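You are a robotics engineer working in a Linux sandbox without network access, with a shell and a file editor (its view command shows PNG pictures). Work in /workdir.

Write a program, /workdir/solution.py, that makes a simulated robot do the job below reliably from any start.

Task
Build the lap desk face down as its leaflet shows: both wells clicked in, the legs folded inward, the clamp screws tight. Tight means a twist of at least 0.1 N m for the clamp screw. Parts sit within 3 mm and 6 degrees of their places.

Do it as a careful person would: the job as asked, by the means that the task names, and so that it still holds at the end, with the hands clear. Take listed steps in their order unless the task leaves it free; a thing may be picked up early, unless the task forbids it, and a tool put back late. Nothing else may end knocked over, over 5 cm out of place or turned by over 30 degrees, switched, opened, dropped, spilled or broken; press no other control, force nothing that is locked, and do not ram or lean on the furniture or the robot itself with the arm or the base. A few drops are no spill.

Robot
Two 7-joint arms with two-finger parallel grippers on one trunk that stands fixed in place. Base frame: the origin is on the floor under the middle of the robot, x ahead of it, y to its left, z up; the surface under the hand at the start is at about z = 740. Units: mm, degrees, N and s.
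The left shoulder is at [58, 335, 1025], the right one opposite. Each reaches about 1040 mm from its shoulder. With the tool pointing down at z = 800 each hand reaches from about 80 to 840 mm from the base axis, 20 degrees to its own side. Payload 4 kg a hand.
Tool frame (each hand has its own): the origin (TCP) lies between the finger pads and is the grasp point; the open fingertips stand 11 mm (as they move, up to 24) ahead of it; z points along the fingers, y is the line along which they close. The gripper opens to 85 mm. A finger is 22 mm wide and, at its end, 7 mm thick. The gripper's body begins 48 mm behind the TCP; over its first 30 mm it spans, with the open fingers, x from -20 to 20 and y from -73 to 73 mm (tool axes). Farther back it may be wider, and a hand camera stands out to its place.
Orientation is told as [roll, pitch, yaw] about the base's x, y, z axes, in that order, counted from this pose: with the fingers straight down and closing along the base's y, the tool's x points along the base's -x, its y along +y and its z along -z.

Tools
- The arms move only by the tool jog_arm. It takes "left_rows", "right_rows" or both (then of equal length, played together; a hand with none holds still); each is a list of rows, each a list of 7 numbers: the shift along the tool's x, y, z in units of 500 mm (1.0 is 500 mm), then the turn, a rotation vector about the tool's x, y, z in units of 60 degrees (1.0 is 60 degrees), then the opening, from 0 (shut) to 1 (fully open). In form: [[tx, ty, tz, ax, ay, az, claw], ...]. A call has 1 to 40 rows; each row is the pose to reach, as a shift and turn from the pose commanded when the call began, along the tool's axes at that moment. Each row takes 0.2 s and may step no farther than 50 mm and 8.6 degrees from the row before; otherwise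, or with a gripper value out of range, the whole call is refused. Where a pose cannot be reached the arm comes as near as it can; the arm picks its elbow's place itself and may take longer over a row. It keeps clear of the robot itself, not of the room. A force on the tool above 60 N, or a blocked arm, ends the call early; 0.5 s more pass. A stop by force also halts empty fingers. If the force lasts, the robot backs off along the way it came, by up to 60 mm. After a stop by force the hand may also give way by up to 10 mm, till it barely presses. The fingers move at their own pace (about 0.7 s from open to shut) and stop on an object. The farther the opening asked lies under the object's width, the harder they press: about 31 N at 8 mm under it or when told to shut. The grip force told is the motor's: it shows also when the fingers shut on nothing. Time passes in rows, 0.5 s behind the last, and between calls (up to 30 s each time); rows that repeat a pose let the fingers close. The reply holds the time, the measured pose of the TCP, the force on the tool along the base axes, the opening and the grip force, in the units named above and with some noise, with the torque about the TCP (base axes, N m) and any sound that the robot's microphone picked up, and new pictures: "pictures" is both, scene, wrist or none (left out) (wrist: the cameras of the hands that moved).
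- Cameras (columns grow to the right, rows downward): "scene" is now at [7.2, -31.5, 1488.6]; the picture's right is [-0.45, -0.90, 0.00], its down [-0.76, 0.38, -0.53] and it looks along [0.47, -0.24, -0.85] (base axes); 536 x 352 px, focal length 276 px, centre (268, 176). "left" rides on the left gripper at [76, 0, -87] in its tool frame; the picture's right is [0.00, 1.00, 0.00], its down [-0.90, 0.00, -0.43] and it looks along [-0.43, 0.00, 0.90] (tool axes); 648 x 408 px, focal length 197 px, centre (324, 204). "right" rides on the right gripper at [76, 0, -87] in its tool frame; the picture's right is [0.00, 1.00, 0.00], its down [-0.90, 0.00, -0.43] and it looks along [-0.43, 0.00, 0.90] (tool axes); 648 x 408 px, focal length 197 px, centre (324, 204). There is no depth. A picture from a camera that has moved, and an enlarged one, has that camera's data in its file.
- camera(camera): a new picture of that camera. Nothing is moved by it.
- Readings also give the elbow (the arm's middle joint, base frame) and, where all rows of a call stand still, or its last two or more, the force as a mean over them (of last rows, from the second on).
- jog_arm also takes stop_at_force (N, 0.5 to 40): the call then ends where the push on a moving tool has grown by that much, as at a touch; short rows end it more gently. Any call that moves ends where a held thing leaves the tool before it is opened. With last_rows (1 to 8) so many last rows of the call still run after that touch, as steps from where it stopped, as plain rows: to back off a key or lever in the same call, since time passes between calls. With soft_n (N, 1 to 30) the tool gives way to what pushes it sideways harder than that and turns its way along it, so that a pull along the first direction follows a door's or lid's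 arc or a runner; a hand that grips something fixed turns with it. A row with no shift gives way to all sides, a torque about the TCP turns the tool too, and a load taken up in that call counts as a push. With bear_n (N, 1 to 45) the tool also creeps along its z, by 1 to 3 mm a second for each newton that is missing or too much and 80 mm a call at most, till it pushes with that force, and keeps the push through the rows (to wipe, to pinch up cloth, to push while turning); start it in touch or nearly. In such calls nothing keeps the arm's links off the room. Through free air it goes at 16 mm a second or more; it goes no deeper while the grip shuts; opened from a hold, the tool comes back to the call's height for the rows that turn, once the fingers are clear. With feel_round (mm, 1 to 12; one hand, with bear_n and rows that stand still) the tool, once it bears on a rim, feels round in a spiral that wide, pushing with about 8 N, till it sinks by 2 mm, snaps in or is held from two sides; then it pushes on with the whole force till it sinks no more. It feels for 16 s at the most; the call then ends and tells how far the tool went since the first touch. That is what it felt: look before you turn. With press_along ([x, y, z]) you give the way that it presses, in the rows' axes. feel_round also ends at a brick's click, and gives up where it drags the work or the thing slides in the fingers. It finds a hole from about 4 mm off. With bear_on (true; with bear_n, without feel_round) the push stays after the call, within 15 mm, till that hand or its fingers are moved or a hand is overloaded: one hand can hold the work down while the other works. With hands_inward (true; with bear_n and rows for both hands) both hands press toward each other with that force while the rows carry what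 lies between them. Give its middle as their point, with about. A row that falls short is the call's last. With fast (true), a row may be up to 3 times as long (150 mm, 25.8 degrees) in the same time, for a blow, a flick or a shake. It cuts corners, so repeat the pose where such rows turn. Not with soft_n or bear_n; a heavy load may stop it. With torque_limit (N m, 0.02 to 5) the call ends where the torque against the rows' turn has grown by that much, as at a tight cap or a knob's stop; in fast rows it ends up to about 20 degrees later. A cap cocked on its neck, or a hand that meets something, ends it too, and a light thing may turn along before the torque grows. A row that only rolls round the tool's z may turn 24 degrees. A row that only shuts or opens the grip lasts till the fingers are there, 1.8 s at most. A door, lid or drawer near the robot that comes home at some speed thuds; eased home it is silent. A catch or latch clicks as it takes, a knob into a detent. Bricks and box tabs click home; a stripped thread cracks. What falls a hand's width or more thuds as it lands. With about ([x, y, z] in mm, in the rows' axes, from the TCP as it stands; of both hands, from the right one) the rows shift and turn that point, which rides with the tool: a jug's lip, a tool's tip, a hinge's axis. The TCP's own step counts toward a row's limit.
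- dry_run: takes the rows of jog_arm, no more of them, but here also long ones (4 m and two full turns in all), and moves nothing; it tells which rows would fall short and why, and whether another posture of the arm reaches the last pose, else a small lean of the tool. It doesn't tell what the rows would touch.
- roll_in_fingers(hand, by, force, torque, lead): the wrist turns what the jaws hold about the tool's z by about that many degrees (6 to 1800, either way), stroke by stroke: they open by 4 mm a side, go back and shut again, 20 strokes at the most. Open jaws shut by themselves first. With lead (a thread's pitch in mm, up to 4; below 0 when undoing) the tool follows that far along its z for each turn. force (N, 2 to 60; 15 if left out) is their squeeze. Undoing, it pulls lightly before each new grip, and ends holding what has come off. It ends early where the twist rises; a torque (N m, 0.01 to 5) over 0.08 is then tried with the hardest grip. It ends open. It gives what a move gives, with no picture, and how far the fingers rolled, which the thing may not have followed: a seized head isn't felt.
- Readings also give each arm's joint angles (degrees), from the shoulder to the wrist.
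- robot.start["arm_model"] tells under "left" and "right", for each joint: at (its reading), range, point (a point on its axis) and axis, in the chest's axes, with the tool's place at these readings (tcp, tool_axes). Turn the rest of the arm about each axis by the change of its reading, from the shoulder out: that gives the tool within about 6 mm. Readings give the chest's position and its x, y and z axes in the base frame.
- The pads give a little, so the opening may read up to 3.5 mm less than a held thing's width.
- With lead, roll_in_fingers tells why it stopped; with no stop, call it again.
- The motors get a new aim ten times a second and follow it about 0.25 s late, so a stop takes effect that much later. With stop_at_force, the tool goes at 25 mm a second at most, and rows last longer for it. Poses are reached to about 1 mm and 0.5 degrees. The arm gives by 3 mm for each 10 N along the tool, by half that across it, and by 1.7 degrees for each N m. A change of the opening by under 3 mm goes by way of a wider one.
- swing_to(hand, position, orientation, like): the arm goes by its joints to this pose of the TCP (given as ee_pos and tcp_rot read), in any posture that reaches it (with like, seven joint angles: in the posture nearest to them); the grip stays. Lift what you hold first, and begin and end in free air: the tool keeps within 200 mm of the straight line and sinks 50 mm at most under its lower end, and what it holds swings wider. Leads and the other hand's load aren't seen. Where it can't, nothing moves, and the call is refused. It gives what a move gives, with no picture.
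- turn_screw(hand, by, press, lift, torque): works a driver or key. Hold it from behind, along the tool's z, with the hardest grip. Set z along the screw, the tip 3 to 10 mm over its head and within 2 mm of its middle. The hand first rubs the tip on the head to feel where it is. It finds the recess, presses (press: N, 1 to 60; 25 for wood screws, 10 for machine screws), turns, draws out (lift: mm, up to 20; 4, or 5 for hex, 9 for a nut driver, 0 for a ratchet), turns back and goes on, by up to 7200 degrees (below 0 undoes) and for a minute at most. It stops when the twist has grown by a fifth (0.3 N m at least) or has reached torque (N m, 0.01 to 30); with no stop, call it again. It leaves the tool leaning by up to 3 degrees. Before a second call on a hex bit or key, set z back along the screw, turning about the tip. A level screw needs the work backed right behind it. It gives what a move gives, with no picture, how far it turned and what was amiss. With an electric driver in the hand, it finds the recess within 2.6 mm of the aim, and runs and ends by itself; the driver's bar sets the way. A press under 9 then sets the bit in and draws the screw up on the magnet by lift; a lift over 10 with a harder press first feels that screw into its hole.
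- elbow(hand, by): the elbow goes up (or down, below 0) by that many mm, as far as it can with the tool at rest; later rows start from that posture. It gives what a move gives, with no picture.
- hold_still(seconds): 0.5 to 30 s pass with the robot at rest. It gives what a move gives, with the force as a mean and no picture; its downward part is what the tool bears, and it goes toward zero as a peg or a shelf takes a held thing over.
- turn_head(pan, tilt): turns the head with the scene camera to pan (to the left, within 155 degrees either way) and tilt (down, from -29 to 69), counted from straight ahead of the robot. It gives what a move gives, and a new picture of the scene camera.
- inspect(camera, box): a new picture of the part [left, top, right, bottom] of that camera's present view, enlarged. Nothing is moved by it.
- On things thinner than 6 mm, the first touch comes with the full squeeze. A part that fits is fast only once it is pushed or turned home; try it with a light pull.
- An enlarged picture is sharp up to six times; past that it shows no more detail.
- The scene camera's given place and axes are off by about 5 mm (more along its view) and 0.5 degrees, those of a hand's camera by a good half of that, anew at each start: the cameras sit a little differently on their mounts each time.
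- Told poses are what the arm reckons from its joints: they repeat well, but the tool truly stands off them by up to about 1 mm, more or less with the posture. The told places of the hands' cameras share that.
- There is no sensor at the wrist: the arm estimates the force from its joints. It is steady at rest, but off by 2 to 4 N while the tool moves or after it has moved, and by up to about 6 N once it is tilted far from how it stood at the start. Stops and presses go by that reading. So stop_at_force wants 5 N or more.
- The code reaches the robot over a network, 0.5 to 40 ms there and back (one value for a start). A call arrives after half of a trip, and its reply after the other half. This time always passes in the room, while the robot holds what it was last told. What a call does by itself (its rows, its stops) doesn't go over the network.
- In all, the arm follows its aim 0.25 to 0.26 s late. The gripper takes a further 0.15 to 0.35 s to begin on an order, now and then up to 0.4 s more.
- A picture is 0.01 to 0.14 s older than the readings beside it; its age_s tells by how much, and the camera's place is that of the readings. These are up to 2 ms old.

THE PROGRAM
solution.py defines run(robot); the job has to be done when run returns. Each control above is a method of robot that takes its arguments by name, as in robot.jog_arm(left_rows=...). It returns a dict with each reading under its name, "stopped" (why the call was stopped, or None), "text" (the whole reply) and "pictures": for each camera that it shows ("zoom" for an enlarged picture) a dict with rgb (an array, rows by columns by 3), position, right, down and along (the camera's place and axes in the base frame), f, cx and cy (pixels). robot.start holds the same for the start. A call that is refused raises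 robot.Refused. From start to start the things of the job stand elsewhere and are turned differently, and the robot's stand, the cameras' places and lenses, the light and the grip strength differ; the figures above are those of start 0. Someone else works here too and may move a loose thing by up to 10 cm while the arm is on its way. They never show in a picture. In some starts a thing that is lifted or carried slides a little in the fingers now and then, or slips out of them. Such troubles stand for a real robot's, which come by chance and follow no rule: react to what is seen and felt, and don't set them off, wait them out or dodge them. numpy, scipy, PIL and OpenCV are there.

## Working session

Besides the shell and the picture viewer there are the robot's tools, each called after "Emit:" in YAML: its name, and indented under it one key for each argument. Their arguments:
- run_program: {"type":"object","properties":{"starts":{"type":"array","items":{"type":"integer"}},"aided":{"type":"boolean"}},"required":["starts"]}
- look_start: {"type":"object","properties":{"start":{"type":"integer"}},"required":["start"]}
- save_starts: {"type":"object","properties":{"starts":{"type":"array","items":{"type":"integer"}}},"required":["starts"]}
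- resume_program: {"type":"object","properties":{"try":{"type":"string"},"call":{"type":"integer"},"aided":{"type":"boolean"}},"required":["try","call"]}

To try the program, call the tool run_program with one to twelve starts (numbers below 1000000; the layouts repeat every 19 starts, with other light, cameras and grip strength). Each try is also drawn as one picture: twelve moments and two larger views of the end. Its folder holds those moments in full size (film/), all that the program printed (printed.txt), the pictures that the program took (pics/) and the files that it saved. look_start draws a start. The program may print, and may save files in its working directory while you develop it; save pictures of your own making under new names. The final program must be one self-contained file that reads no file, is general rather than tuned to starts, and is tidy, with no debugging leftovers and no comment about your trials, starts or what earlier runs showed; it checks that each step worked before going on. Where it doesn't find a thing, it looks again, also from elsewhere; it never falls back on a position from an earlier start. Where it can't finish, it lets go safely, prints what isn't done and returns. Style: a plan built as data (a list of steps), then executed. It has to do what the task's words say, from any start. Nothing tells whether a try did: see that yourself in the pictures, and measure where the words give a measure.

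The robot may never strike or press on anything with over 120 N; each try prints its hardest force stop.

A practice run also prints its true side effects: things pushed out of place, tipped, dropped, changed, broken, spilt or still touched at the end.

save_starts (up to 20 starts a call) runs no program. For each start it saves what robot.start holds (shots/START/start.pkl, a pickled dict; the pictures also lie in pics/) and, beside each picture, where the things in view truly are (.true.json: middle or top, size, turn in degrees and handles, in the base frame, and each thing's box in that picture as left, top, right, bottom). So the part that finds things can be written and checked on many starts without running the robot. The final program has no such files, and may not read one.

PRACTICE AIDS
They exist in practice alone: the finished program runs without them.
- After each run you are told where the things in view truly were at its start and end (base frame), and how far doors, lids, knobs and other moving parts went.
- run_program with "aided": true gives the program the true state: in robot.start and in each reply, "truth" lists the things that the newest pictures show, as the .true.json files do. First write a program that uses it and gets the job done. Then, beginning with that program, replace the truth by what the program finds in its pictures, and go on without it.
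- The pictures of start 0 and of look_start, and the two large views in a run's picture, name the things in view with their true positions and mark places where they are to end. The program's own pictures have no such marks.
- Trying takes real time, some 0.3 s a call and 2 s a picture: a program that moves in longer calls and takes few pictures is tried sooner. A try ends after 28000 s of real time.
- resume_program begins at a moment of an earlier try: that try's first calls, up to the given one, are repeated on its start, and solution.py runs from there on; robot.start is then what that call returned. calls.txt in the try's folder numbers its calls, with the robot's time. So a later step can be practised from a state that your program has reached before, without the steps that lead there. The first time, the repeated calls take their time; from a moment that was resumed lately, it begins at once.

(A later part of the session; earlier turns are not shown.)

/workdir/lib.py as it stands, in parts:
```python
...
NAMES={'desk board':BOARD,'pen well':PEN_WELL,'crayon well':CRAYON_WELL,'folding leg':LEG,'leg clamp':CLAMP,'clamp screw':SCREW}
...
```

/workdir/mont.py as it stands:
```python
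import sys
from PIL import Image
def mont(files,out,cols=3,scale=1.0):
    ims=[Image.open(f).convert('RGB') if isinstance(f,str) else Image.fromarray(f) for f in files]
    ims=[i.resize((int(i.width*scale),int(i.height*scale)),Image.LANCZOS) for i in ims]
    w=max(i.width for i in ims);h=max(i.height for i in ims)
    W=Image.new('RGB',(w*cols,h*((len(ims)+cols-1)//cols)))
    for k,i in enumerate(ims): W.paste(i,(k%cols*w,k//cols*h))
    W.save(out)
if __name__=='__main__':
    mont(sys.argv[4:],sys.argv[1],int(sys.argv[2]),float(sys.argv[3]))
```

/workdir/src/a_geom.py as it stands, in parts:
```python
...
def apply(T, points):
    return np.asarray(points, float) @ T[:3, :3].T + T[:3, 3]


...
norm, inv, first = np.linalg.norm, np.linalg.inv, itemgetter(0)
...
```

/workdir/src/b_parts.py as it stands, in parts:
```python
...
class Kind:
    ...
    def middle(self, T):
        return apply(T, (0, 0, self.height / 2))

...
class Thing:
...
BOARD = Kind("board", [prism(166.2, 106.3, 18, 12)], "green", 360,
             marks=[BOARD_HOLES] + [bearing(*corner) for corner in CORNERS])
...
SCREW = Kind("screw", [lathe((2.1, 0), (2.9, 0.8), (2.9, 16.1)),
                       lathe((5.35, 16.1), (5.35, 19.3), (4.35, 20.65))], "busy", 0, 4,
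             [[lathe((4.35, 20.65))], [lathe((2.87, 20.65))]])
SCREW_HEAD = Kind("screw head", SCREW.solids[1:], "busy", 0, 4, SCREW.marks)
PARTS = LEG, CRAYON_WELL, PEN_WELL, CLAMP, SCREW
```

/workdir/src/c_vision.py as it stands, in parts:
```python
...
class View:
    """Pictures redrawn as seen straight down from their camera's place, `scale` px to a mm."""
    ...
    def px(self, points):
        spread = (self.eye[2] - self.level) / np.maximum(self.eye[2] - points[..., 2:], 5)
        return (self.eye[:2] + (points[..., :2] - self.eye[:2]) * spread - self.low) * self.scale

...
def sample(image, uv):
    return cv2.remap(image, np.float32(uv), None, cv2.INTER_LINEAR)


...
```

```bash
cd /workdir; ls runs/025_start1 | wc -l; grep -n "== fit\|== tighten\|!! fit\|!! tighten" runs/025_start1/log.txt | cut -c1-100; sed -n 1,62p runs/025_start1/log.txt | cut -c1-215
```

```text
354
18:  34.2 #22 == fit pen well
50:  74.3 #45 == fit crayon well
88: 116.9 #74 == fit leg 1
132: 173.1 #108 !! fit the leg 1 does not sit in its place
138: 185.3 #118 == fit leg 1
177: 230.1 #148 == fit leg 2
228: 301.4 #187 !! fit the leg 2 does not sit in its place
233: 314.7 #196 == fit leg 2
262: 344.4 #215 !! fit the leg 2 does not sit in its place
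267: 350.5 #224 == fit leg 2
303: 387.3 #250 !! fit the leg 2 does not sit in its place
308: 393.4 #259 == fit leg 2
341: 427.1 #283 == fit clamp 1
382: 470.7 #315 == fit clamp 2
417: 514.8 #341 == fit clamp 3
458: 558.6 #373 == fit clamp 4
498: 599.2 #404 == fit screw 1
536: 639.6 #433 == tighten screw 1
658: 799.1 #545 !! tighten the fingers did not get the screw 1
664: 806.9 #555 == tighten screw 1
697: 844.1 #585 !! tighten the fingers did not get the screw 1
703: 852.4 #595 == tighten screw 1
733: 885.4 #622 == fit screw 2
770: 927.0 #650 == tighten screw 2
881:1078.9 #751 !! tighten the fingers did not get the screw 2
887:1086.5 #761 == tighten screw 2
929:1129.8 #799 == fit screw 3
958:1157.6 #819 !! fit the board is not where it was
963:1168.0 #828 == fit screw 3
984:1195.5 #843 == tighten screw 3
1096:1358.9 #945 == fit screw 4
1106:1372.7 #949 !! fit the screw is not where it was
1112:1384.8 #959 == fit screw 4
1154:1431.0 #992 == tighten screw 4
   0.0 #2 == look_over_table
   3.3 #3    r swing   p[479.7, -365.0, 1180.1] r[0.0, 0.3, -90.1] F[1.0, -1.0, 0.0] T-0.06 g85.2/0.0 q3,7=-1.1,94.7 ey-347
   4.4 #4    r jog_a 3x[-0.0, 0.3, 0.1, 0.0, -0.3, -0.1, 85.0]  p[479.7, -365.0, 1180.0] r[-0.3, -0.2, -90.0] F[1.0, -0.5, 0.6] T0.02 g85.2/0.1 q3,7=-1.2,94.5 ey-346
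  16.5 #5    l swing   p[479.9, 364.4, 1179.8] r[0.0, 0.2, -90.2] F[0.4, 0.3, -1.2] T-0.03 g85.2/0.1 q3,7=2.4,-84.5 ey341
  17.6 #6    l jog_a 3x[0.6, 0.1, -0.2, 0.0, -0.2, -0.2, 85.0]  p[480.2, 365.5, 1179.7] r[-0.3, -0.2, -89.7] F[-0.5, 1.4, -0.6] T-0.15 g85.2/0.0 q3,7=2.6,-84.6 ey342
  19.1 #13 == calibrate_hand right
  25.2 #14    r swing   p[333.5, -117.0, 910.1] r[0.0, -0.1, -15.0] F[0.4, -0.3, 0.7] T0.08 g85.2/0.1 q3,7=0.0,127.2 ey-265
  26.3 #15    r jog_a 3x[-0.3, 0.1, 0.1, -0.0, 0.1, -0.3, 85.0]  p[333.7, -117.0, 910.2] r[0.0, -0.1, -14.5] F[0.4, -0.1, 0.6] T0.05 g85.2/0.0 q3,7=-0.2,127.7 ey-265
  28.5 #17    r jog_a 7x[0.0, 0.0, 0.0, 0.0, 0.0, 115.0, 85.0]  p[334.5, -117.2, 909.7] r[-0.1, 0.2, -129.6] F[1.1, -0.3, 0.2] T0.06 g85.2/0.1 q3,7=86.3,62.5 ey-64
  30.1 #18    r jog_a 5x[38.4, -31.8, 30.2, 0.0, 0.0, 0.0, 85.0]  p[333.2, -67.1, 879.7] r[-0.1, 0.1, -129.4] F[1.1, -1.1, 0.2] T0.1 g85.2/0.1 q3,7=80.3,58.6 ey-33
  32.7 #20    r jog_a 7x[0.0, 0.0, 0.0, 0.0, 0.0, 115.0, 85.0]  p[333.3, -67.0, 879.6] r[0.1, 0.1, 115.6] F[0.4, -0.4, 0.6] T0.21 g85.2/0.0 q3,7=101.6,-41.6 ey52
  34.2 #21    r jog_a 5x[-45.1, -21.7, 29.9, 0.0, 0.0, 0.0, 85.0]  p[334.0, -17.2, 849.8] r[0.1, 0.1, 115.6] F[1.1, -1.3, -0.5] T0.11 g85.2/0.0 q3,7=97.4,-48.9 ey65
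  34.2 #22 SEE 001 calibrate_hand board s0.95 mid[330.91 -60.63 747.84] ypr[-91.74  -0.03   0.12] d[-2.89 -3.63  6.98] TRUE [332, -60, 755] y-92 t0
  34.2 #22 SEE 002 calibrate_hand board s0.95 mid[331.02 -60.65 747.8 ] ypr[-91.76  -0.16  -0.15] d[-2.78 -3.64  6.34] TRUE [332, -60, 755] y-92 t0
  34.2 #22 SEE 003 calibrate_hand board s0.97 mid[331.42 -61.   747.27] ypr[-91.75   0.13  -0.17] d[-2.38 -4.    5.21] TRUE [332, -60, 755] y-92 t0
  34.2 #22    cal [ 0.64  0.35  1.66  0.09 -0.14  0.23] [331.07 -60.72 740.   -91.88  -0.02  -0.03]
  34.2 #22    loose [('leg', 309, -344, 740, -80, 0, 0), ('leg', 568, -355, 740, -79, 0, 0), ('crayon well', 622, -178, 740, 176, 0, 0), ('pen well', 527, -168, 740, 0, 0, 0), ('clamp', 366, 139, 740, 1, 0, 0), ('cl
  34.2 #22 == fit pen well
  34.2 #22 == choose pen well
  34.2 #22    chose right [ 527.36 -167.68  740.      0.39    0.      0.  ] [ 527.36 -167.68  775.12 -164.61   -0.      0.  ] 60
  34.2 #22 == pick right  
  44.3 #23    r swing   p[527.7, -167.7, 821.1] r[-0.2, -0.1, -164.4] F[1.1, -0.5, 0.5] T-0.01 g85.2/0.0 q3,7=0.2,-2.9 ey-248
  45.4 #24    r jog_a 3x[-0.3, -0.1, -0.0, -0.2, 0.1, 0.2, 85.0]  p[526.9, -167.5, 821.3] r[0.1, 0.0, -164.8] F[0.5, -0.7, 0.7] T0.13 g85.2/0.1 q3,7=0.6,-3.7 ey-246
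  46.8 #25    r jog_a 2x[0.0, 0.0, 0.0, 0.0, 0.0, 0.0, 60.0]  p[526.9, -167.5, 821.3] r[0.1, 0.0, -164.8] F[0.6, -0.7, 0.8] T0.14 g60.0/0.0 q3,7=0.6,-3.7 ey-246
  46.8 #26 SEE 004 see_loose pen well s0.91 mid[ 526.97 -168.57  752.99] ypr[0.39 0.   0.  ] d[-0.39 -0.89 -0.26] TRUE [527, -168, 753] y-102 t0
  48.0 #27    r jog_a 3x[-0.2, 1.0, 0.4, 0.1, 0.0, -0.2, 60.0]  p[527.0, -168.4, 821.2] r[0.1, 0.1, -164.8] F[0.2, -0.4, 0.5] T0.13 g60.4/0.0 q3,7=0.6,-3.6 ey-246
  49.8 #28    r jog_a 6x[-0.1, 0.1, 28.0, 0.1, -0.1, -0.2, 60.0] {'stop_at_force': 7} p[527.2, -168.8, 793.1] r[0.1, 0.0, -164.3] F[0.9, -0.3, 0.0] T0.19 g60.0/0.0 q3,7=0.4,-3.1 ey-242
  51.7 #29    r jog_a 7x[-0.2, -0.3, 18.2, 0.1, -0.0, 0.3, 60.0] {'stop_at_force': 7} p[526.2, -168.8, 774.6] r[0.2, 0.0, -164.8] F[1.2, -1.6, 1.5] T0.1 g60.0/0.1 q3,7=0.5,-3.6 ey-238
  52.6 #30    r jog_a 2x[0.8, -0.0, -0.3, 0.2, 0.0, -0.2, 60.0]  p[527.9, -168.3, 775.1] r[-0.3, 0.1, -164.8] F[1.1, -1.5, 1.0] T-0.01 g60.4/0.0 q3,7=0.1,-3.1 ey-241
  53.6 #31    r jog_a 2x[-1.0, 0.0, 0.2, -0.3, -0.1, -0.2, 60.0]  p[527.2, -168.2, 774.8] r[0.2, -0.1, -164.5] F[0.5, -0.9, 0.3] T0.14 g60.0/0.0 q3,7=0.4,-3.3 ey-238
  55.6 #32    r jog_a 2x[0.0, 0.0, 0.0, 0.0, 0.0, 0.0, 0.0]  p[527.2, -168.2, 774.8] r[0.1, -0.1, -164.5] F[0.5, -1.1, 0.6] T0.15 g46.8/24.9 q3,7=0.4,-3.3 ey-238
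  57.4 #33    r jog_a 6x[-0.1, 0.1, -46.0, 0.0, 0.0, 0.0, 0.0]  p[526.8, -168.9, 820.8] r[0.1, -0.1, -164.5] F[0.4, -1.2, 1.0] T0.04 g46.8/25.4 q3,7=0.4,-3.3 ey-247
  57.4 #33 == insert pen well 
  63.5 #34    r swing   p[328.9, -137.9, 824.3] r[-0.1, -0.1, 103.5] F[1.4, -1.0, -0.2] T-0.01 g46.1/24.3 q3,7=2.5,-109.5 ey-229
  64.7 #35    r jog_a 3x[0.4, 0.3, 0.0, -0.2, 0.0, 0.3, 0.0]  p[328.8, -138.7, 824.4] r[0.4, -0.2, 103.1] F[1.8, -0.8, -0.2] T-0.02 g46.1/23.9 q3,7=2.3,-109.2 ey-229
  64.7 #36 SEE 005 see_load pen well s0.99 mid[ 328.07 -139.27  802.05] ypr[-91.88  -0.25  -0.25] d[-0.48 -0.88 -0.54] TRUE [329, -139, 803] y159 t0
  64.7 #36 SEE 006 see_load pen well s0.99 mid[ 328.06 -139.21  801.96] ypr[-91.93  -0.07  -0.33] d[-0.49 -0.82 -0.63] TRUE [329, -139, 803] y159 t0
  64.7 #36    load [   0.55    0.66   35.61 -165.01   -0.34   -0.18]
  64.7 #37 SEE 007 see_board board s0.96 mid[330.52 -60.33 745.83] ypr[-91.89   0.01   0.01] d[-0.54  0.4  -0.17] TRUE [332, -60, 755] y-92 t0
  66.3 #38    r jog_a 4x[-1.4, -0.3, 27.8, 0.3, -0.2, -0.0, 0.0]  p[328.2, -137.5, 796.6] r[-0.1, -0.1, 103.0] F[0.4, -1.2, -0.1] T0.12 g46.1/24.4 q3,7=2.5,-109.3 ey-212
  67.5 #39    r jog_a 3x[-0.2, -0.4, 6.0, -0.2, -0.3, -0.1, 0.0]  p[328.9, -137.0, 790.8] r[-0.2, -0.6, 103.0] F[0.5, -1.5, 0.6] T0.12 g46.1/24.1 q3,7=1.8,-108.6 ey-211
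  68.4 #40    r jog_a 2x[0.1, 0.3, 0.2, -0.3, 0.2, -0.1, 0.0]  p[328.9, -137.1, 790.8] r[0.4, -0.2, 103.0] F[0.4, -1.3, 0.2] T0.19 g46.1/23.9 q3,7=2.0,-108.8 ey-209
  71.2 #41    r jog_a 11x[0.1, 0.2, 16.2, 0.3, -0.2, -0.1, 0.0] {'stop_at_force': 7} p[328.3, -137.7, 777.8] r[0.1, -0.2, 103.0] F[0.9, -1.5, 0.7] T0.23 g46.1/24.1 q3,7=2.0,-108.5 ey-202 heard: snap stopped in row 1
  71.2 #41    inserted True
  72.5 #42    r jog_a 2x[0.0, 0.0, 0.0, 0.0, 0.0, 0.0, 54.0]  p[328.3, -137.7, 777.8] r[0.1, -0.2, 103.0] F[0.5, -1.2, 0.6] T0.24 g54.1/0.2 q3,7=2.0,-108.5 ey-202
  74.3 #43    r jog_a 6x[-0.1, 0.1, -35.0, 0.0, 0.0, 0.0, 54.0]  p[328.2, -137.3, 813.2] r[0.1, -0.2, 103.0] F[1.0, -0.8, -0.5] T-0.06 g54.1/0.1 q3,7=3.0,-108.9 ey-221
  74.3 #43 == check_seat pen well
  74.3 #44 SEE 008 see_board board s0.98 mid[330.49 -60.48 745.72] ypr[-91.91   0.     0.02] d[-0.04 -0.16 -0.28] TRUE [332, -60, 755] y-92 t0
  74.3 #45 SEE 009 check_seat pen well s1.00 mid[ 327.9  -138.36  755.55] ypr[-91.91  -0.22   0.09] d[-0.01 -0.53 -0.61] TRUE [329, -138, 757] y159 t0
  74.3 #45 == fit crayon well
  74.3 #45 == choose crayon well
  74.3 #45    chose right [ 621.74 -177.89  740.    175.94    0.      0.  ] [ 621.74 -177.89  776.69  -94.06   -0.      0.  ] 36
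  74.3 #45 == pick right  
  84.2 #46    r swing   p[596.6, -177.7, 822.5] r[-0.1, 0.0, -94.3] F[0.0, -1.1, 1.1] T0.08 g54.1/0.1 q3,7=-2.2,68.6 ey-259
  85.6 #47    r jog_a 4x[1.7, 25.1, -0.2, -0.1, -0.0, -0.2, 54.0]  p[621.4, -178.4, 822.7] r[-0.1, 0.0, -93.9] F[0.1, -0.8, 0.4] T0.11 g54.1/0.0 q3,7=-2.3,69.7 ey-260
  87.1 #48    r jog_a 2x[0.0, 0.0, 0.0, 0.0, 0.0, 0.0, 36.0]  p[621.3, -178.3, 822.7] r[-0.1, 0.0, -93.9] F[-0.3, -1.0, 0.2] T0.14 g36.0/0.1 q3,7=-2.3,69.7 ey-260
  87.1 #49 SEE 010 see_loose crayon well s0.98 mid[ 621.48 -178.73  751.95] ypr[176.01   0.     0.  ] d[-0.26 -0.85  0.1 ] TRUE [621, -178, 752] y-4 t0
  88.4 #50    r jog_a 3x[-0.4, 0.2, -0.1, -0.1, 0.0, 0.1, 36.0]  p[621.4, -178.4, 822.7] r[-0.1, 0.0, -93.9] F[-0.1, -0.8, 0.4] T0.13 g36.0/0.1 q3,7=-2.3,69.7 ey-260
  90.3 #51    r jog_a 7x[-0.3, 0.2, 31.9, -0.1, 0.0, 0.1, 36.0] {'stop_at_force': 7} p[621.8, -178.6, 790.5] r[0.3, 0.0, -93.9] F[1.2, -1.0, 1.6] T0.2 g36.0/0.0 q3,7=-2.3,69.5 ey-257
  91.2 #52    r jog_a 2x[-0.2, -0.3, -0.3, 0.3, -0.0, 0.1, 36.0]  p[622.0, -178.5, 791.7] r[-0.1, 0.0, -93.9] F[1.6, -1.2, 1.3] T0.11 g36.0/0.1 q3,7=-2.4,69.6 ey-257
  92.2 #53    r jog_a 2x[-0.3, -0.5, 0.9, -0.1, 0.0, 0.1, 36.0]  p[621.1, -178.6, 790.4] r[-0.1, 0.0, -93.9] F[1.5, -0.8, 0.9] T0.15 g36.0/0.0 q3,7=-2.4,69.6 ey-257
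  93.1 #54    r jog_a 2x[-0.1, 0.4, -0.4, -0.1, 0.0, 0.1, 36.0]  p[621.9, -179.6, 790.4] r[0.2, 0.0, -94.2] F[0.2, -0.4, -0.1] T0.17 g36.0/0.0 q3,7=-2.3,69.3 ey-257
```

```bash
cd /workdir && cat > lg.sh <<'E'
#!/bin/sh
# compact view of a log range
sed -n "$2p" runs/$1/log.txt | sed -E "s/ jog_a//; s/-?0\.0, /0 /g; s/, / /g; s/\{'stop_at_force': /{s/; s/ +/ /g; s/\[ /[/g; s/\.0\]/]/g" | cut -c1-${3:-170}
E
chmod +x lg.sh; ./lg.sh 025_start1 536,658 | grep -v "2x\[[-0-9. ]* 19\] .*T.*" | sed -E 's/ypr\[[^]]*\] //' | head -90
```

```text
 639.6 #433 == tighten screw 1
 645.8 #434 l swing p[283.9 97.7 814.9] r[0.2 0 177.9] F[0.9 0.8 1] T-0.13 g18.9/0.1 q3,7=0.7,-42.6 ey204
 647.0 #435 l 3x[-0.3 0.2 0.5 0.2 0 -0.1 18.6] p[283.7 97.6 813.8] r[-0.3 0 177.9] F[1.3 1.1 0.5] T-0.14 g18.9/0.0 q3,7=1.2,-43.2 ey201
 647.0 #436 SEE 085 see_board board s1.00 mid[329.6 -56.17 745.98] d[-0.46 0.73 -0.02] TRUE [331 -56 755] y-92 t0
 647.0 #437 SEE 086 see_screw screw head s0.75 mid[283.34 98.38 771.08] d[0.06 0.12 0. ] TRUE [285 98 771] y-68 t0
 648.3 #438 l 3x[-0.4 -0.7 4.4 -0.3 0 -0.1 18.6] p[282.9 97.7 809.9] r[0.2 0 178.4] F[0.9 1.5 0.6] T-0.2 g18.9/0.0 q3,7=0.8,-43.0 ey200
 649.7 #439 l 4x[0.4 -0.7 12.5 0.2 0 0.4 18.6] {s7} p[283.1 98.3 797.1] r[-0.3 0 177.8] F[0.7 1.4 2] T0.07 g18.9/0.0 q3,7=1.1,-43.0 ey188
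 651.5 #440 l 10x[0.2 0 9.7 -0.3 0 -0.2 18.6] {s8} p[282.8 98.3 795.9] r[-0.1 0 177.8] F[0.4 2.5 2.4] T-0.06 g18.4/0.0 q3,7=1.0,-42.9 ey188 stopped in row 7 (left hand): 
 652.7 #441 l 3x[0 0 -12.0 0 0 0 18.6] p[283.4 98.5 808.1] r[-0.1 0.1 177.8] F[1.1 0.6 -1] T0.0 g18.9/0.1 q3,7=1.1,-42.9 ey197
 654.8 #442 l 6x[0 0 0 0 0 -113.4 18.6] p[283.8 98.8 807.8] r[0.1 -0.2 -68.6] F[0.2 1.2 1.7] T-0.11 g18.9/0.1 q3,7=52.1,-107.4 ey92
 656.1 #443 l 4x[-0.2 -0.6 10.4 0.1 0.2 0 18.6] p[282.6 98.4 797] r[0.1 -0.1 -68.7] F[0 0.9 1.5] T0.01 g18.9/0.1 q3,7=49.9,-105.5 ey85
 657.1 #444 l 2x[-0.3 0.6 -0.4 0.1 0.1 -0.1 18.6] p[283.8 98.2 797.3] r[-0.4 0.1 -68.7] F[0.6 1.1 1.3] T0.05 g18.9/0.1 q3,7=49.8,-105.4 ey85
 658.0 #445 l 2x[0.4 -0.4 -0.1 -0.4 -0.1 -0.1 18.6] p[283.1 98.2 797.9] r[0.1 -0.1 -68.7] F[1.7 0.1 2] T-0.03 g18.9/0.1 q3,7=50.0,-105.6 ey86
 658.0 #446 SEE 087 see_board board s1.00 mid[328.94 -56.85 745.98] d[-0.66 -0.68 -0.02] TRUE [331 -56 755] y-92 t0
 658.0 #447 SEE 088 see_screw screw head s0.71 mid[282.56 97.6 771.01] d[-0.08 0.03 0. ] TRUE [285 98 771] y-68 t0
 658.0 #447 proud 6.04 same 0.000
 659.2 #448 l 2x[-0.4 -0.7 0.5 0.1 0.1 0.1 18.6] p[283.1 98.3 797.8] r[0.1 -0.1 -68.7] F[1.7 0.2 1.9] T-0.06 g18.9/0.0 q3,7=50.0,-105.6 ey86
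 660.2 #449 l 2x[-0.5 -0.8 0.4 0.1 0.1 0.1 18.6] p[282.1 97.2 796.7] r[0.3 0.4 -68.7] F[1.3 1.7 1.3] T-0.08 g18.9/0.1 q3,7=50.2,-106.5 ey82
 661.1 #450 l 2x[0.2 0.6 -0.7 0.3 -0.4 0.1 18.6] p[282.1 97.3 797.6] r[-0.4 0.1 -68.7] F[0.8 1.1 1.1] T0.01 g18.9/0.0 q3,7=49.9,-105.8 ey85
 662.0 #451 l 2x[0.1 0.5 0.2 -0.4 -0.1 0.1 18.6] p[283.3 97.3 797.6] r[0.1 -0.1 -68.7] F[0.8 0.1 -0.2] T-0.06 g18.9/0.1 q3,7=49.9,-105.7 ey85
 663.4 #452 l 2x[0 0 0 0 0 0 0] p[284.3 97.8 797.6] r[0.2 -0.1 -68.7] F[2.5 1.9 -0.5] T-0.05 g10.9/24.1 q3,7=50.0,-105.7 ey85
 668.7 #453 l 15x[0 0 0 0 0 -45.0 0] p[282.5 98.0 796.8] r[0 -0.1 -24] F[0.5 2.4 0] T-0.01 g10.9/25.0 q3,7=-63.2,94.2 ey319
 675.4 #455 l 15x[0 0 0 0 0 45.0 19] p[283.1 97.6 797.6] r[0.1 -0.3 -69] F[1.4 1.2 0.1] T-0.05 g18.9/0.1 q3,7=57.7,-99.3 ey63
 679.1 #460 SEE 089 see_board board s1.00 mid[327.98 -56.78 745.94] d[-0.96 0.07 -0.06] TRUE [329 -56 755] y-92 t0
 679.1 #461 SEE 090 see_screw screw head s0.81 mid[279.87 97.7 770.88] d[-0.31 0.51 0. ] TRUE [282 98 770] y-22 t0
 679.1 #461 proud 5.24 same 0.484
 684.7 #466 l 2x[0 0 0 0 0 0 0] p[281.1 97.7 797.3] r[0 0.1 -69.3] F[2.9 2.2 0.3] T-0.07 g10.9/25.0 q3,7=57.6,-99.7 ey63
 689.3 #467 l 15x[0 0 0 0 0 -45.0 0] p[280.6 98.2 796.2] r[0.1 0.2 -24.3] F[0.3 3.4 0.4] T0.09 g10.9/24.4 q3,7=-62.0,95.1 ey315
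 695.4 #469 l 15x[0 0 0 0 0 45.0 19] p[280.6 97.0 797.2] r[0 0.1 -69.2] F[1.2 0.7 1] T-0.07 g18.9/0.1 q3,7=56.3,-100.9 ey66
 695.4 #470 SEE 091 see_board board s0.99 mid[327.1 -56.19 745.85] d[-0.87 0.59 -0.15] TRUE [329 -56 755] y-91 t0
 695.4 #471 SEE 092 see_screw screw head s0.78 mid[278.23 97.95 769.99] d[-0.24 0.43 0. ] TRUE [280 98 769] y24 t0
 695.4 #471 proud 4.57 same 0.532
 700.7 #476 l 2x[0 0 0 0 0 0 0] p[279.4 97.9 797.2] r[0.1 0.1 -69.3] F[2.0 1.8 0.3] T-0.18 g10.9/24.6 q3,7=56.3,-101.0 ey67
 706.0 #477 l 15x[0 0 0 0 0 -45.0 0] p[278.4 97.4 797] r[0.3 0 -24.2] F[0.8 2.9 -1.5] T0.01 g10.9/25.1 q3,7=-61.8,94.3 ey312
 712.7 #479 l 15x[0 0 0 0 0 45.0 19] p[279.2 97.2 797] r[0.2 0.2 -69.3] F[0 0.9 0.8] T0.01 g18.9/0.0 q3,7=56.4,-101.1 ey67
 716.5 #484 SEE 093 see_board board s1.00 mid[326.37 -56.37 745.95] d[-0.73 -0.17 -0.05] TRUE [328 -56 755] y-91 t0
 716.5 #485 SEE 094 see_screw screw head s0.80 mid[276.21 97.61 769.43] d[-0.42 0.63 0. ] TRUE [278 97 769] y69 t0
 716.5 #485 proud 3.55 same 0.578
 719.9 #488 l 2x[0 0 0 0 0 0 0] p[277.3 97.2 797.7] r[0.2 0 -69.7] F[2.4 1.6 0.7] T-0.09 g10.9/24.5 q3,7=56.2,-101.0 ey69
 724.5 #489 l 15x[0 0 0 0 0 -45.0 0] p[276.9 97.9 796.9] r[0.1 -0.1 -25] F[-0.6 3.3 1] T-0.06 g10.9/24.8 q3,7=-62.0,94.7 ey313
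 730.4 #491 l 15x[0 0 0 0 0 45.0 19] p[276.5 97.0 797.6] r[0 0 -69.6] F[1.2 1.0 0.8] T-0.2 g18.9/0.0 q3,7=56.4,-100.7 ey68
 730.4 #492 SEE 095 see_board board s1.00 mid[326.79 -54.78 745.9 ] d[0.42 1.58 -0.1 ] TRUE [328 -54 755] y-91 t0
 730.4 #493 SEE 096 see_screw screw head s0.76 mid[277.18 99.32 768.35] d[-0.25 0.62 0. ] TRUE [279 99 768] y114 t0
 730.4 #493 proud 2.62 same 0.508
 735.8 #498 l 2x[0 0 0 0 0 0 0] p[278.2 98.3 797.9] r[0.5 -0.2 -69.2] F[2.6 2.0 0.2] T-0.13 g10.4/24.8 q3,7=56.5,-100.8 ey69
 740.3 #499 l 15x[0 0 0 0 0 -45.0 0] p[277.7 99.1 797.6] r[0 -0.1 -24.5] F[-2.3 1.1 1.5] T-0.06 g10.4/24.5 q3,7=-61.8,94.9 ey314
 746.2 #501 l 15x[0 0 0 0 0 45.0 19] p[277.7 98.2 797.7] r[0.1 -0.3 -69.3] F[-0.5 1.8 0.8] T-0.02 g18.9/0.1 q3,7=53.5,-102.4 ey78
 750.0 #506 SEE 097 see_board board s1.00 mid[325.96 -54.09 745.92] d[-0.83 0.7 -0.08] TRUE [327 -54 755] y-91 t0
 750.0 #507 SEE 098 see_screw screw head s0.82 mid[275.39 99.57 767.45] d[-0.34 0.47 0. ] TRUE [277 99 767] y159 t0
 750.0 #507 proud 1.82 same 0.537
 755.3 #512 l 2x[0 0 0 0 0 0 0] p[276.2 100 797.3] r[-0.3 -0.1 -69.4] F[3.6 0.4 -0.2] T0.09 g10.9/24.6 q3,7=53.1,-102.2 ey78
 759.9 #513 l 15x[0 0 0 0 0 -45.0 0] p[275.7 100.1 796.8] r[0.1 -0.1 -24.7] F[1.2 2.4 0.8] T-0.01 g10.9/24.8 q3,7=-62.3,94.0 ey314
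 765.8 #515 l 15x[0 0 0 0 0 45.0 19] p[275.0 98.9 797.4] r[-0.1 -0.3 -69.4] F[1.5 1.6 0.4] T0.07 g19.2/0.1 q3,7=54.8,-100.9 ey74
 766.8 #517 SEE 099 see_board board s0.99 mid[325.23 -53.94 746. ] d[-0.73 0.14 0. ] TRUE [327 -53 755] y-90 t0
 766.8 #518 SEE 100 see_screw screw head s0.76 mid[273.95 99.67 766.75] d[-0.36 0.65 0. ] TRUE [276 100 766] y-153 t0
 766.8 #518 proud 0.77 same 0.535
 772.1 #523 l 2x[0 0 0 0 0 0 0] p[274.8 99.4 797.7] r[0 -0.3 -69.5] F[3.6 1.4 0.4] T-0.07 g10.4/24.3 q3,7=54.8,-101.0 ey75
 775.2 #524 l 8x[0 0 0 0 0 135.0 0] p[273.7 99.5 796.9] r[0.3 0.1 155.7] F[1.0 0.8 1.7] T0.03 g10.4/24.9 q3,7=-1.5,-23.6 ey195
 779.7 #526 l 7x[0 0 0 0 0 -135.0 19] p[273.5 99.0 797.4] r[-0.2 -0.1 -69.2] F[1.7 0.9 0.4] T-0.06 g19.2/0.0 q3,7=48.6,-106.4 ey91
 780.6 #528 SEE 101 see_board board s0.99 mid[324.3 -53.81 745.89] d[-0.94 0.13 -0.11] TRUE [326 -53 755] y-90 t0
 780.6 #529 SEE 102 see_screw screw head s0.79 mid[271.87 98.95 765.56] d[-0.23 0.22 0. ] TRUE [274 99 766] y73 t0
 780.6 #529 proud 0.37 same 0.576
 785.9 #534 l 2x[0 0 0 0 0 0 0] p[272.6 98.9 797.1] r[-0.1 -0.1 -70.1] F[3.5 2.9 1.7] T0.1 g10.9/24.4 q3,7=48.3,-105.9 ey92
 788.3 #535 l 8x[0 0 0 0 0 135.0 0] p[272.3 98.7 796.6] r[0.2 0 154.8] F[0.2 1.2 1.6] T-0.08 g10.4/24.4 q3,7=-4.3,-26.8 ey198
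 792.0 #537 l 7x[0 0 0 0 0 -135.0 19] p[271.9 98.3 797.4] r[0 -0.1 -69.7] F[1.1 2.0 0.3] T0.03 g19.2/0.1 q3,7=44.1,-109.8 ey103
 792.0 #538 SEE 103 see_board board s0.99 mid[323.46 -53.92 746.06] d[-0.83 -0.11 0.06] TRUE [325 -54 755] y-90 t0
 792.0 #539 SEE 104 see_screw screw head s0.74 mid[270.35 98.59 765.37] d[-0.07 0.27 0. ] TRUE [272 99 765] y-53 t0
 792.0 #539 proud -0.02 same 0.595
 797.3 #544 l 2x[0 0 0 0 0 0 0] p[270.8 98.1 799.6] r[-0.1 -0.2 -70.3] F[1.0 2.0 6.1] T-0.02 g0.0/14.8 q3,7=44.2,-109.8 ey106
 799.1 #545 !! tighten the fingers did not get the screw 1
```

```bash
cd /workdir && grep -h "q\[" runs/008_start0/printed.txt | sed -E 's/ F\[.*g[0-9]/ /' | sed -n 1,12p | cut -c1-200; grep -h "q\[" runs/007_start0/printed.txt | sed -E 's/ F\[.*g[0-9]/ /' | sed -n 1,14p | cut -c1-200; grep -h "SEE.*leg" runs/025_start[14]/log.txt | cut -c8-170 | sed -E 's/ +/ /g' | head -12
```

```text
175.9 r grip p[397.0, 39.9, 800.6] r[0.2, 0.0, 90.4] 9.2/0.0 q[67.0, 45.2, 32.0, 94.7, -29.9, 49.1, -112.2] e[183.1, -55.0, 1319.0]
177.8 r move p[397.4, 39.8, 795.4] r[0.2, 0.1, 90.4] 9.2/0.4 q[66.8, 45.7, 31.7, 94.8, -30.2, 48.5, -111.9] e[185.0, -54.0, 1316.0] stopped in row 7 (right hand): the force on the tool changed by as m
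178.9 r move p[397.0, 39.6, 796.5] r[0.2, 0.0, 90.4] 9.2/0.0 q[66.8, 45.5, 31.7, 94.8, -30.2, 48.5, -111.9] e[184.8, -54.0, 1317.1]
180.1 r turn -40 p[396.5, 39.4, 796.3] r[-0.3, -0.1, 130.5] 9.2/0.1 q[50.1, 42.4, 4.2, 94.7, -4.3, 42.8, -93.3] e[246.0, -116.0, 1335.2]
191.6 r grip p[396.5, 39.4, 796.6] r[-0.2, -0.1, 130.4] 0.8/31.1 q[50.2, 42.4, 4.3, 94.5, -4.4, 43.1, -93.3] e[246.2, -115.2, 1335.2]
196.8 r turn 240 p[395.4, 39.1, 795.8] r[0.1, 0.0, -5.0] 0.8/31.6 q[85.6, 93.8, 112.3, 96.3, -91.7, 112.6, -175.5] e[106.0, 86.8, 991.0] right hand out of reach, approached as far as the arm can: row 
208.1 r grip p[394.9, 39.6, 795.9] r[0.2, 0.0, -5.0] 9.5/0.1 q[85.7, 93.9, 112.3, 96.3, -91.7, 112.5, -175.5] e[106.0, 86.8, 991.0]
212.1 r turn -240 p[394.8, 39.7, 796.1] r[0.2, 0.1, -124.7] 9.5/0.2 q[30.6, 46.3, -28.3, 93.8, 28.1, 47.0, -15.7] e[323.0, -180.8, 1318.2]
213.7 r grip p[394.6, 39.9, 796.1] r[0.1, 0.1, -124.7] 0.8/30.7 q[30.7, 46.3, -28.2, 93.8, 28.1, 47.0, -15.6] e[323.0, -180.8, 1318.2]
217.7 r turn 240 p[394.7, 40.4, 795.7] r[0.0, -0.1, -4.8] 0.8/30.7 q[88.2, 84.1, 99.8, 96.2, -83.0, 99.0, -175.7] e[86.0, 88.9, 1062.0]
219.0 r grip p[394.0, 39.3, 795.6] r[0.0, -0.1, -4.8] 9.5/0.0 q[88.2, 84.0, 99.8, 96.4, -82.9, 98.9, -175.5] e[86.0, 88.9, 1062.0]
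222.8 r turn -240 p[395.1, 39.8, 796.0] r[0.0, 0.1, -124.6] 9.5/0.0 q[20.0, 53.5, -48.8, 93.4, 47.3, 55.6, -30.1] e[378.1, -222.9, 1279.0]
#78 SEE 016 see_loose leg s0.76 mid[ 568.23 -359.3 745.02] ypr[-78.84 0. 0. ] d[-0.05 -4.58 0.02] TRUE [568, -359, 745] y-79 t0
#94 SEE 017 see_load leg s0.47 mid[335. 19.67 801.91] ypr[-91.63 -0.12 0.62] d[ 0.21 -0.94 -0.63] TRUE [336, 21, 798] y-92 t4
#94 SEE 018 see_load leg s0.57 mid[336.51 19.69 802.46] ypr[-91.84 1.07 -7.75] d[ 1.72 -0.92 -0.07] TRUE [336, 21, 798] y-92 t4
#108 SEE 021 check_seat leg s0.73 mid[330. 24.14 756.93] ypr[-92.21 0.18 -0.01] d[-3.6 0.61 -0.14] TRUE [326, 25, 757] y-92 t0
#122 SEE 022 see_loose leg s0.79 mid[325.15 24.38 756.69] ypr[-92.23 0. 0. ] d[ 3.21 3.42 -0.31] TRUE [326, 25, 757] y-92 t0
#136 SEE 023 see_load leg s0.84 mid[333.94 22.24 802.34] ypr[-91.72 0.22 0.08] d[ 0.55 -1.26 -0.13] TRUE [334, 23, 803] y-92 t0
#136 SEE 024 see_load leg s0.84 mid[333.97 22.27 802.06] ypr[-91.75 -0.08 0.04] d[ 0.57 -1.24 -0.42] TRUE [334, 23, 803] y-92 t0
#148 SEE 027 check_seat leg s0.72 mid[334.87 23.46 756.55] ypr[-92.67 0.15 -0.93] d[ 1.42 0.27 -0.29] TRUE [335, 24, 757] y-92 t0
#163 SEE 031 see_loose leg s0.70 mid[ 310.68 -347.25 744.9 ] ypr[-80.42 0. 0. ] d[ 1.95 -3.2 -0.1 ] TRUE [312, -347, 745] y-81 t0
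#175 SEE 032 see_load leg s0.66 mid[ 326.69 -137.85 802.63] ypr[87.65 0.18 0.19] d[ 0.7 -1. -0.28] TRUE [325, -137, 803] y88 t0
#175 SEE 033 see_load leg s0.85 mid[ 322.92 -137.67 802.15] ypr[87.56 -0.23 0.08] d[-3.08 -0.81 -0.75] TRUE [325, -137, 803] y88 t0
#187 SEE 036 check_seat leg s0.69 mid[ 322.6 -136.35 757.17] ypr[87.94 0.38 -0.11] d[-3.83 0.15 0.23] TRUE [328, -135, 757] y88 t0
```

```bash
cd /workdir && ./lg.sh 025_start1 '104,128' 200 | grep -v "2x\["; ./lg.sh 025_start1 '952,958' 200;  ./lg.sh 025_start1 '1103,1106' 200; grep -n "leant\|out of reach" runs/025_start1/log.txt | cut -c1-30 | head -3; python3 mont.py v/a.png 4 .9 runs/025_start1/see0{16,18,21,24,31,32,33,36}.png
```

```text
 142.2 #91 r 7x[0.2 -0.1 -58.0 0 0 0 0] p[556.5 -301.5 824.2] r[-0.2 0.2 -168.7] F[1.0 -0.2 -1.7] T0.0 g10.0/25.2 q3,7=-0.4,8.2 ey-323
 142.2 #91 == insert leg 1 
 146.3 #92 r swing p[336.7 79.2 824.3] r[-0.2 0 178.2] F[1.2 -0.4 -1.7] T0.11 g10.0/24.8 q3,7=-0.9,-58.0 ey-115
 147.4 #93 r 3x[0.3 -0.6 0.3 -0.1 0.2 0.1 0] p[337.2 80.6 823.5] r[0.1 0 178.2] F[1.1 -1.0 -2.3] T-0.01 g10.0/25.1 q3,7=-0.7,-58.3 ey-113
 147.4 #94 SEE 017 see_load leg s0.47 mid[335. 19.67 801.91] ypr[-91.63 -0.12 0.62] d[0.21 -0.94 -0.63] TRUE [336 21 798] y-92 t4
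 147.4 #94 SEE 018 see_load leg s0.57 mid[336.51 19.69 802.46] ypr[-91.84 1.07 -7.75] d[1.72 -0.92 -0.07] TRUE [336 21 798] y-92 t4
 147.4 #94 load [0.55 60.76 26.1 -89.96 1.17 7.75]
 147.4 #95 SEE 019 see_board board s1.00 mid[331.38 -60.89 746.02] ypr[-91.97 0. -0. ] d[-0.51 -0.83 0.02] TRUE [332 -60 755] y-92 t0
 149.1 #96 r 4x[-4.9 0.3 19.9 -1.1 7.7 0.2 0] p[332.5 80.6 803.9] r[1.3 8.0 178.2] F[1.7 0.2 -1.5] T0.06 g10.0/24.8 q3,7=5.6,-67.4 ey-87
 150.5 #97 r 4x[-1.1 0 6.2 0.1 -0.3 0.1 0] p[332.7 80 797.5] r[1.3 7.9 177.7] F[1.3 0 -0.6] T0.25 g10.0/24.9 q3,7=5.7,-67.7 ey-84
 157.9 #102 r 17x[-2.5 -0.1 25.2 0.1 0.2 -0.3 0] {s7} p[331.8 80.7 778.4] r[1.3 7.6 177.9] F[0.6 -0.6 2.7] T0.19 g10.0/24.9 q3,7=5.5,-67.6 ey-74 stopped in row 16 (right hand): the force on the tool c
 160.1 #103 r 8x[0 0 0 0 0 0 0] {'bear_n': 10} p[331.9 80.8 778.4] r[1.2 7.6 177.9] F[-0.3 -2.8 10.4] T0.25 g10.0/24.4 q3,7=5.6,-67.6 ey-74
 169.2 #104 r 8x[0 0 0 0 0 0 0] {'bear_n': 10 'feel_round': 3} p[325.0 85.8 777.7] r[1.2 7.7 178] F[-4.3 -3.6 8.4] T0.14 g10.0/25.0 q3,7=5.9,-68.2 ey-71 the right tool went since the first touch: [-6.
 169.2 #104 inserted True
 173.1 #106 r 6x[4.7 0.7 -34.7 0 0 0 18] p[328.1 85.5 809.5] r[1.1 7.7 177.9] F[0.2 -0.8 -1.2] T0.04 g18.4/0.0 q3,7=5.9,-67.5 ey-88
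 173.1 #106 == check_seat leg 1
1157.6 #818 SEE 152 see_load screw s0.75 mid[270.7 -218.1 816.99] ypr[-85.09 0.01 0.64] d[-1.6 -1.07 0.16] TRUE [272 -217 817] y-150 t1
1157.6 #818 SEE 153 see_load screw s0.75 mid[270.88 -217.92 816.9 ] ypr[-85.11 0.58 1.64] d[-1.42 -0.89 0.07] TRUE [272 -217 817] y-150 t1
1157.6 #818 load [1.95 0.46 38.14 135.19 0.29 -0.64]
1157.6 #819 SEE 154 see_board board s0.34 mid[300.24 -65.55 745.95] ypr[-88.69 0. 0. ] d[-10.63 -4.97 -0.05] TRUE [408 -151 755] y-139 t0
1157.6 #819 !! see_board the board is not where it was
1157.6 #819 !! insert the board is not where it was
1157.6 #819 !! fit the board is not where it was
1372.7 #949 SEE 180 see_loose screw s0.25 mid[639.24 -47.03 750.32] ypr[-0.27 0. 0. ] d[9.53 -1.88 -0.01] TRUE [240 -214 765] y149 t0
1372.7 #949 !! see_loose the screw is not where it was
1372.7 #949 !! pick the screw is not where it was
1372.7 #949 !! fit the screw is not where it was
1193:1490.4 #1029    r jog_a 1
1194:1491.3 #1030    r jog_a 2
1195:1492.3 #1031    r jog_a 2
```

View /workdir/v/a.png

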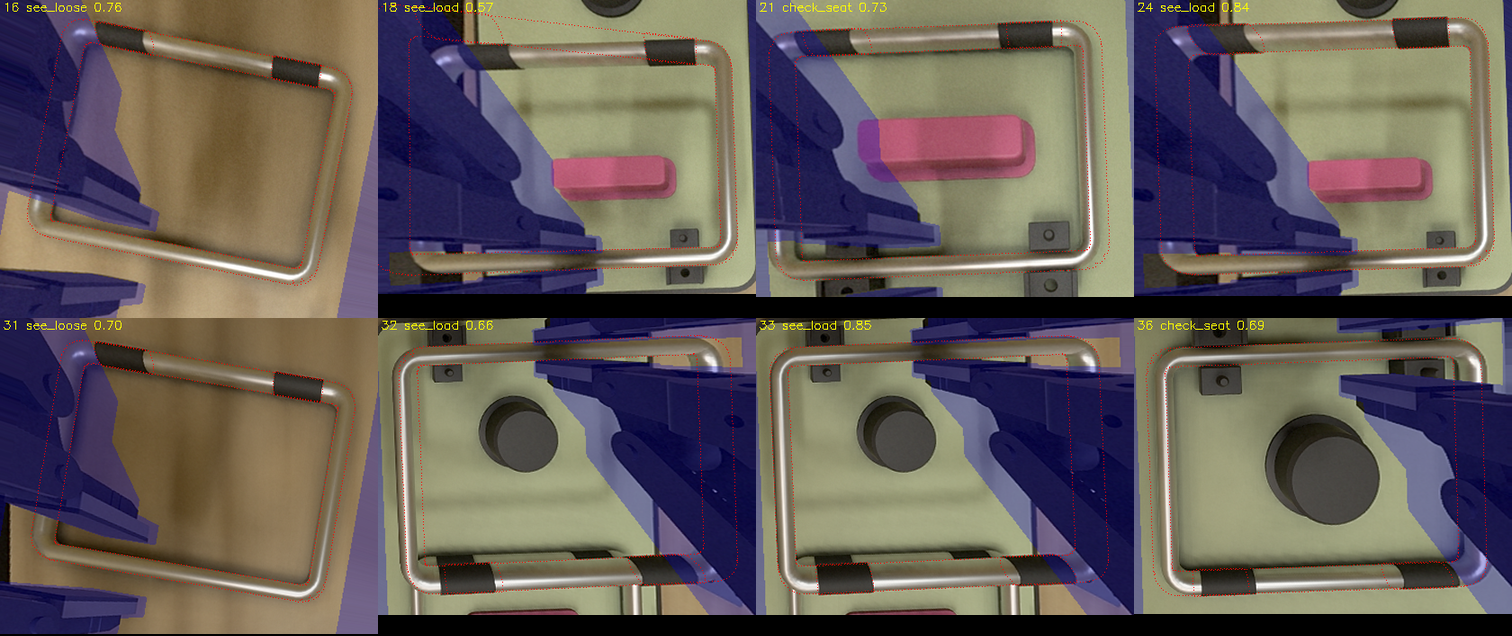

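```bash
cd /workdir && ./lg.sh 025_start1 '924,952' 150 | grep -v "[23]x\["; cat >> lib.py <<'E'
KINDS={k.name:k for k in (BOARD,SCREW_HEAD)+PARTS}
def load(f):
    d=pickle.load(open(f,'rb'));vs=[]
    for q in d['views']:
        v=View.__new__(View);v.__dict__.update(q);v.rgb=np.float32(cv2.imdecode(q['rgb'],1));v.seen=cv2.imdecode(q['seen'],0);vs.append(v)
    d['views']=vs;d['kind']=k=KINDS[d['kind']];d['hidden']=[Thing(KINDS[n],T) for n,T in d['hidden']]
    c=[t for t in d['truth'] if NAMES.get(t['name']) is (SCREW if k is SCREW_HEAD else k)]
    d['true']=min(c,key=lambda t:norm(t['centre']-k.middle(d['T']))) if c else None
    return d
E
cat > t2.py <<'E'
from lib import *
ims=[]
for n in (16,24):
    d=load(f'runs/025_start1/see{n:03d}.pkl');v=d['views'][0];print(d['true'])
    g=np.mgrid[-75:75:.2,-100:100:.2,5:6][...,0].transpose(1,2,0)
    im=np.uint8((sample(v.rgb,v.px(apply(d['T'],g)))/255)**.7*255);im[25::50,::50]=im[26::50,::50]=im[25::50,1::50]=im[26::50,1::50]=(255,0,0);im[::4,500]=(0,0,255);ims.append(im)
    print(apply(inv(d['T']),v.eye))
mont(ims,'v/a.png',2,.8)
E
python3 t2.py
```

```text
1128.5 #797 SEE 149 see_board board s1.00 mid[310.87 -60.57 745.9 ] ypr[-84.89 -0.01 -0. ] d[-0.78 -0.8 -0.1 ] TRUE [312 -60 755] y-85 t0
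1128.5 #798 SEE 150 see_screw screw head s0.79 mid[349.21 95.95 764.85] ypr[-84.89 -0.01 -0. ] d[0.13 -0.1 0. ] TRUE [351 97 765] y-6 t0
1128.5 #798 proud 0.26 same 0.954
1129.8 #799 == fit screw 3
1129.8 #799 == choose screw 3
1129.8 #799 chose left [612.75 -99.45 740. 0.19 0. 0. ] [612.75 -99.45 778.68 135.19 0. 0. ] 24.6
1129.8 #799 == pick left 
1135.7 #800 l swing p[588.4 -92.5 824.9] r[0.1 0 135] F[-0.6 0.7 0.3] T-0.09 g19.2/0.1 q3,7=1.0,6.8 ey100
1137.0 #801 l 4x[22.1 -12.3 0.2 0.1 0 -0.2 19] p[612.0 -99.7 824.3] r[0 0.1 135.5] F[-1.1 1.4 -0.1] T-0.11 g19.2/0.2 q3,7=1.2,7.2 ey95
1138.2 #803 SEE 151 see_loose screw s0.88 mid[611.2 -99.48 750.42] ypr[0.19 0. 0. ] d[-1.55 -0.03 0.1 ] TRUE [612 -99 751] y-65 t0
1141.6 #805 l 8x[-0.1 -0.3 37.8 0 -0.1 -0.3 24.6] {s7} p[611.5 -99.2 787.2] r[0 0 135.5] F[0.1 1.5 1.9] T-0.05 g24.0/0.0 q3,7=1.1,7.2 ey91
1144.8 #808 l 4x[-0.1 0.1 9.1 -0.2 0.2 0.2 24.6] {s7} p[610.3 -99.9 778.9] r[0.2 0.1 135.4] F[0.8 0.9 1.7] T0.16 g24.0/0.1 q3,7=1.0,7.2 ey91
1151.8 #814 l 6x[-0.2 -0.2 -46.0 0 0 0 0] p[610.8 -99.0 825] r[-0.2 -0.2 135.4] F[0.7 1.3 -0.2] T-0.18 g10.9/25.0 q3,7=1.2,7.0 ey94
1151.8 #814 == insert screw 3 
1156.4 #816 l swing p[272.8 -217.2 845.3] r[0.1 -0.2 50.6] F[1.0 0.6 1.4] T-0.13 g10.9/25.0 q3,7=-1.9,59.6 ey43
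1157.6 #818 SEE 152 see_load screw s0.75 mid[270.7 -218.1 816.99] ypr[-85.09 0.01 0.64] d[-1.6 -1.07 0.16] TRUE [272 -217 817] y-150 t1
{'name': 'folding leg', 'centre': [568.0, -359.0, 745.0], 'size': [130.0, 174.0, 10.0], 'yaw': -79.0, 'tilt': 0, 'foot_top_z': [740.0, 750.0]}
[-64.83  75.76 158.23]
{'name': 'folding leg', 'centre': [334.0, 23.0, 803.0], 'size': [130.0, 174.0, 10.0], 'yaw': -92.0, 'tilt': 0, 'foot_top_z': [797.0, 809.0]}
[-59.13  75.66 111.93]
```

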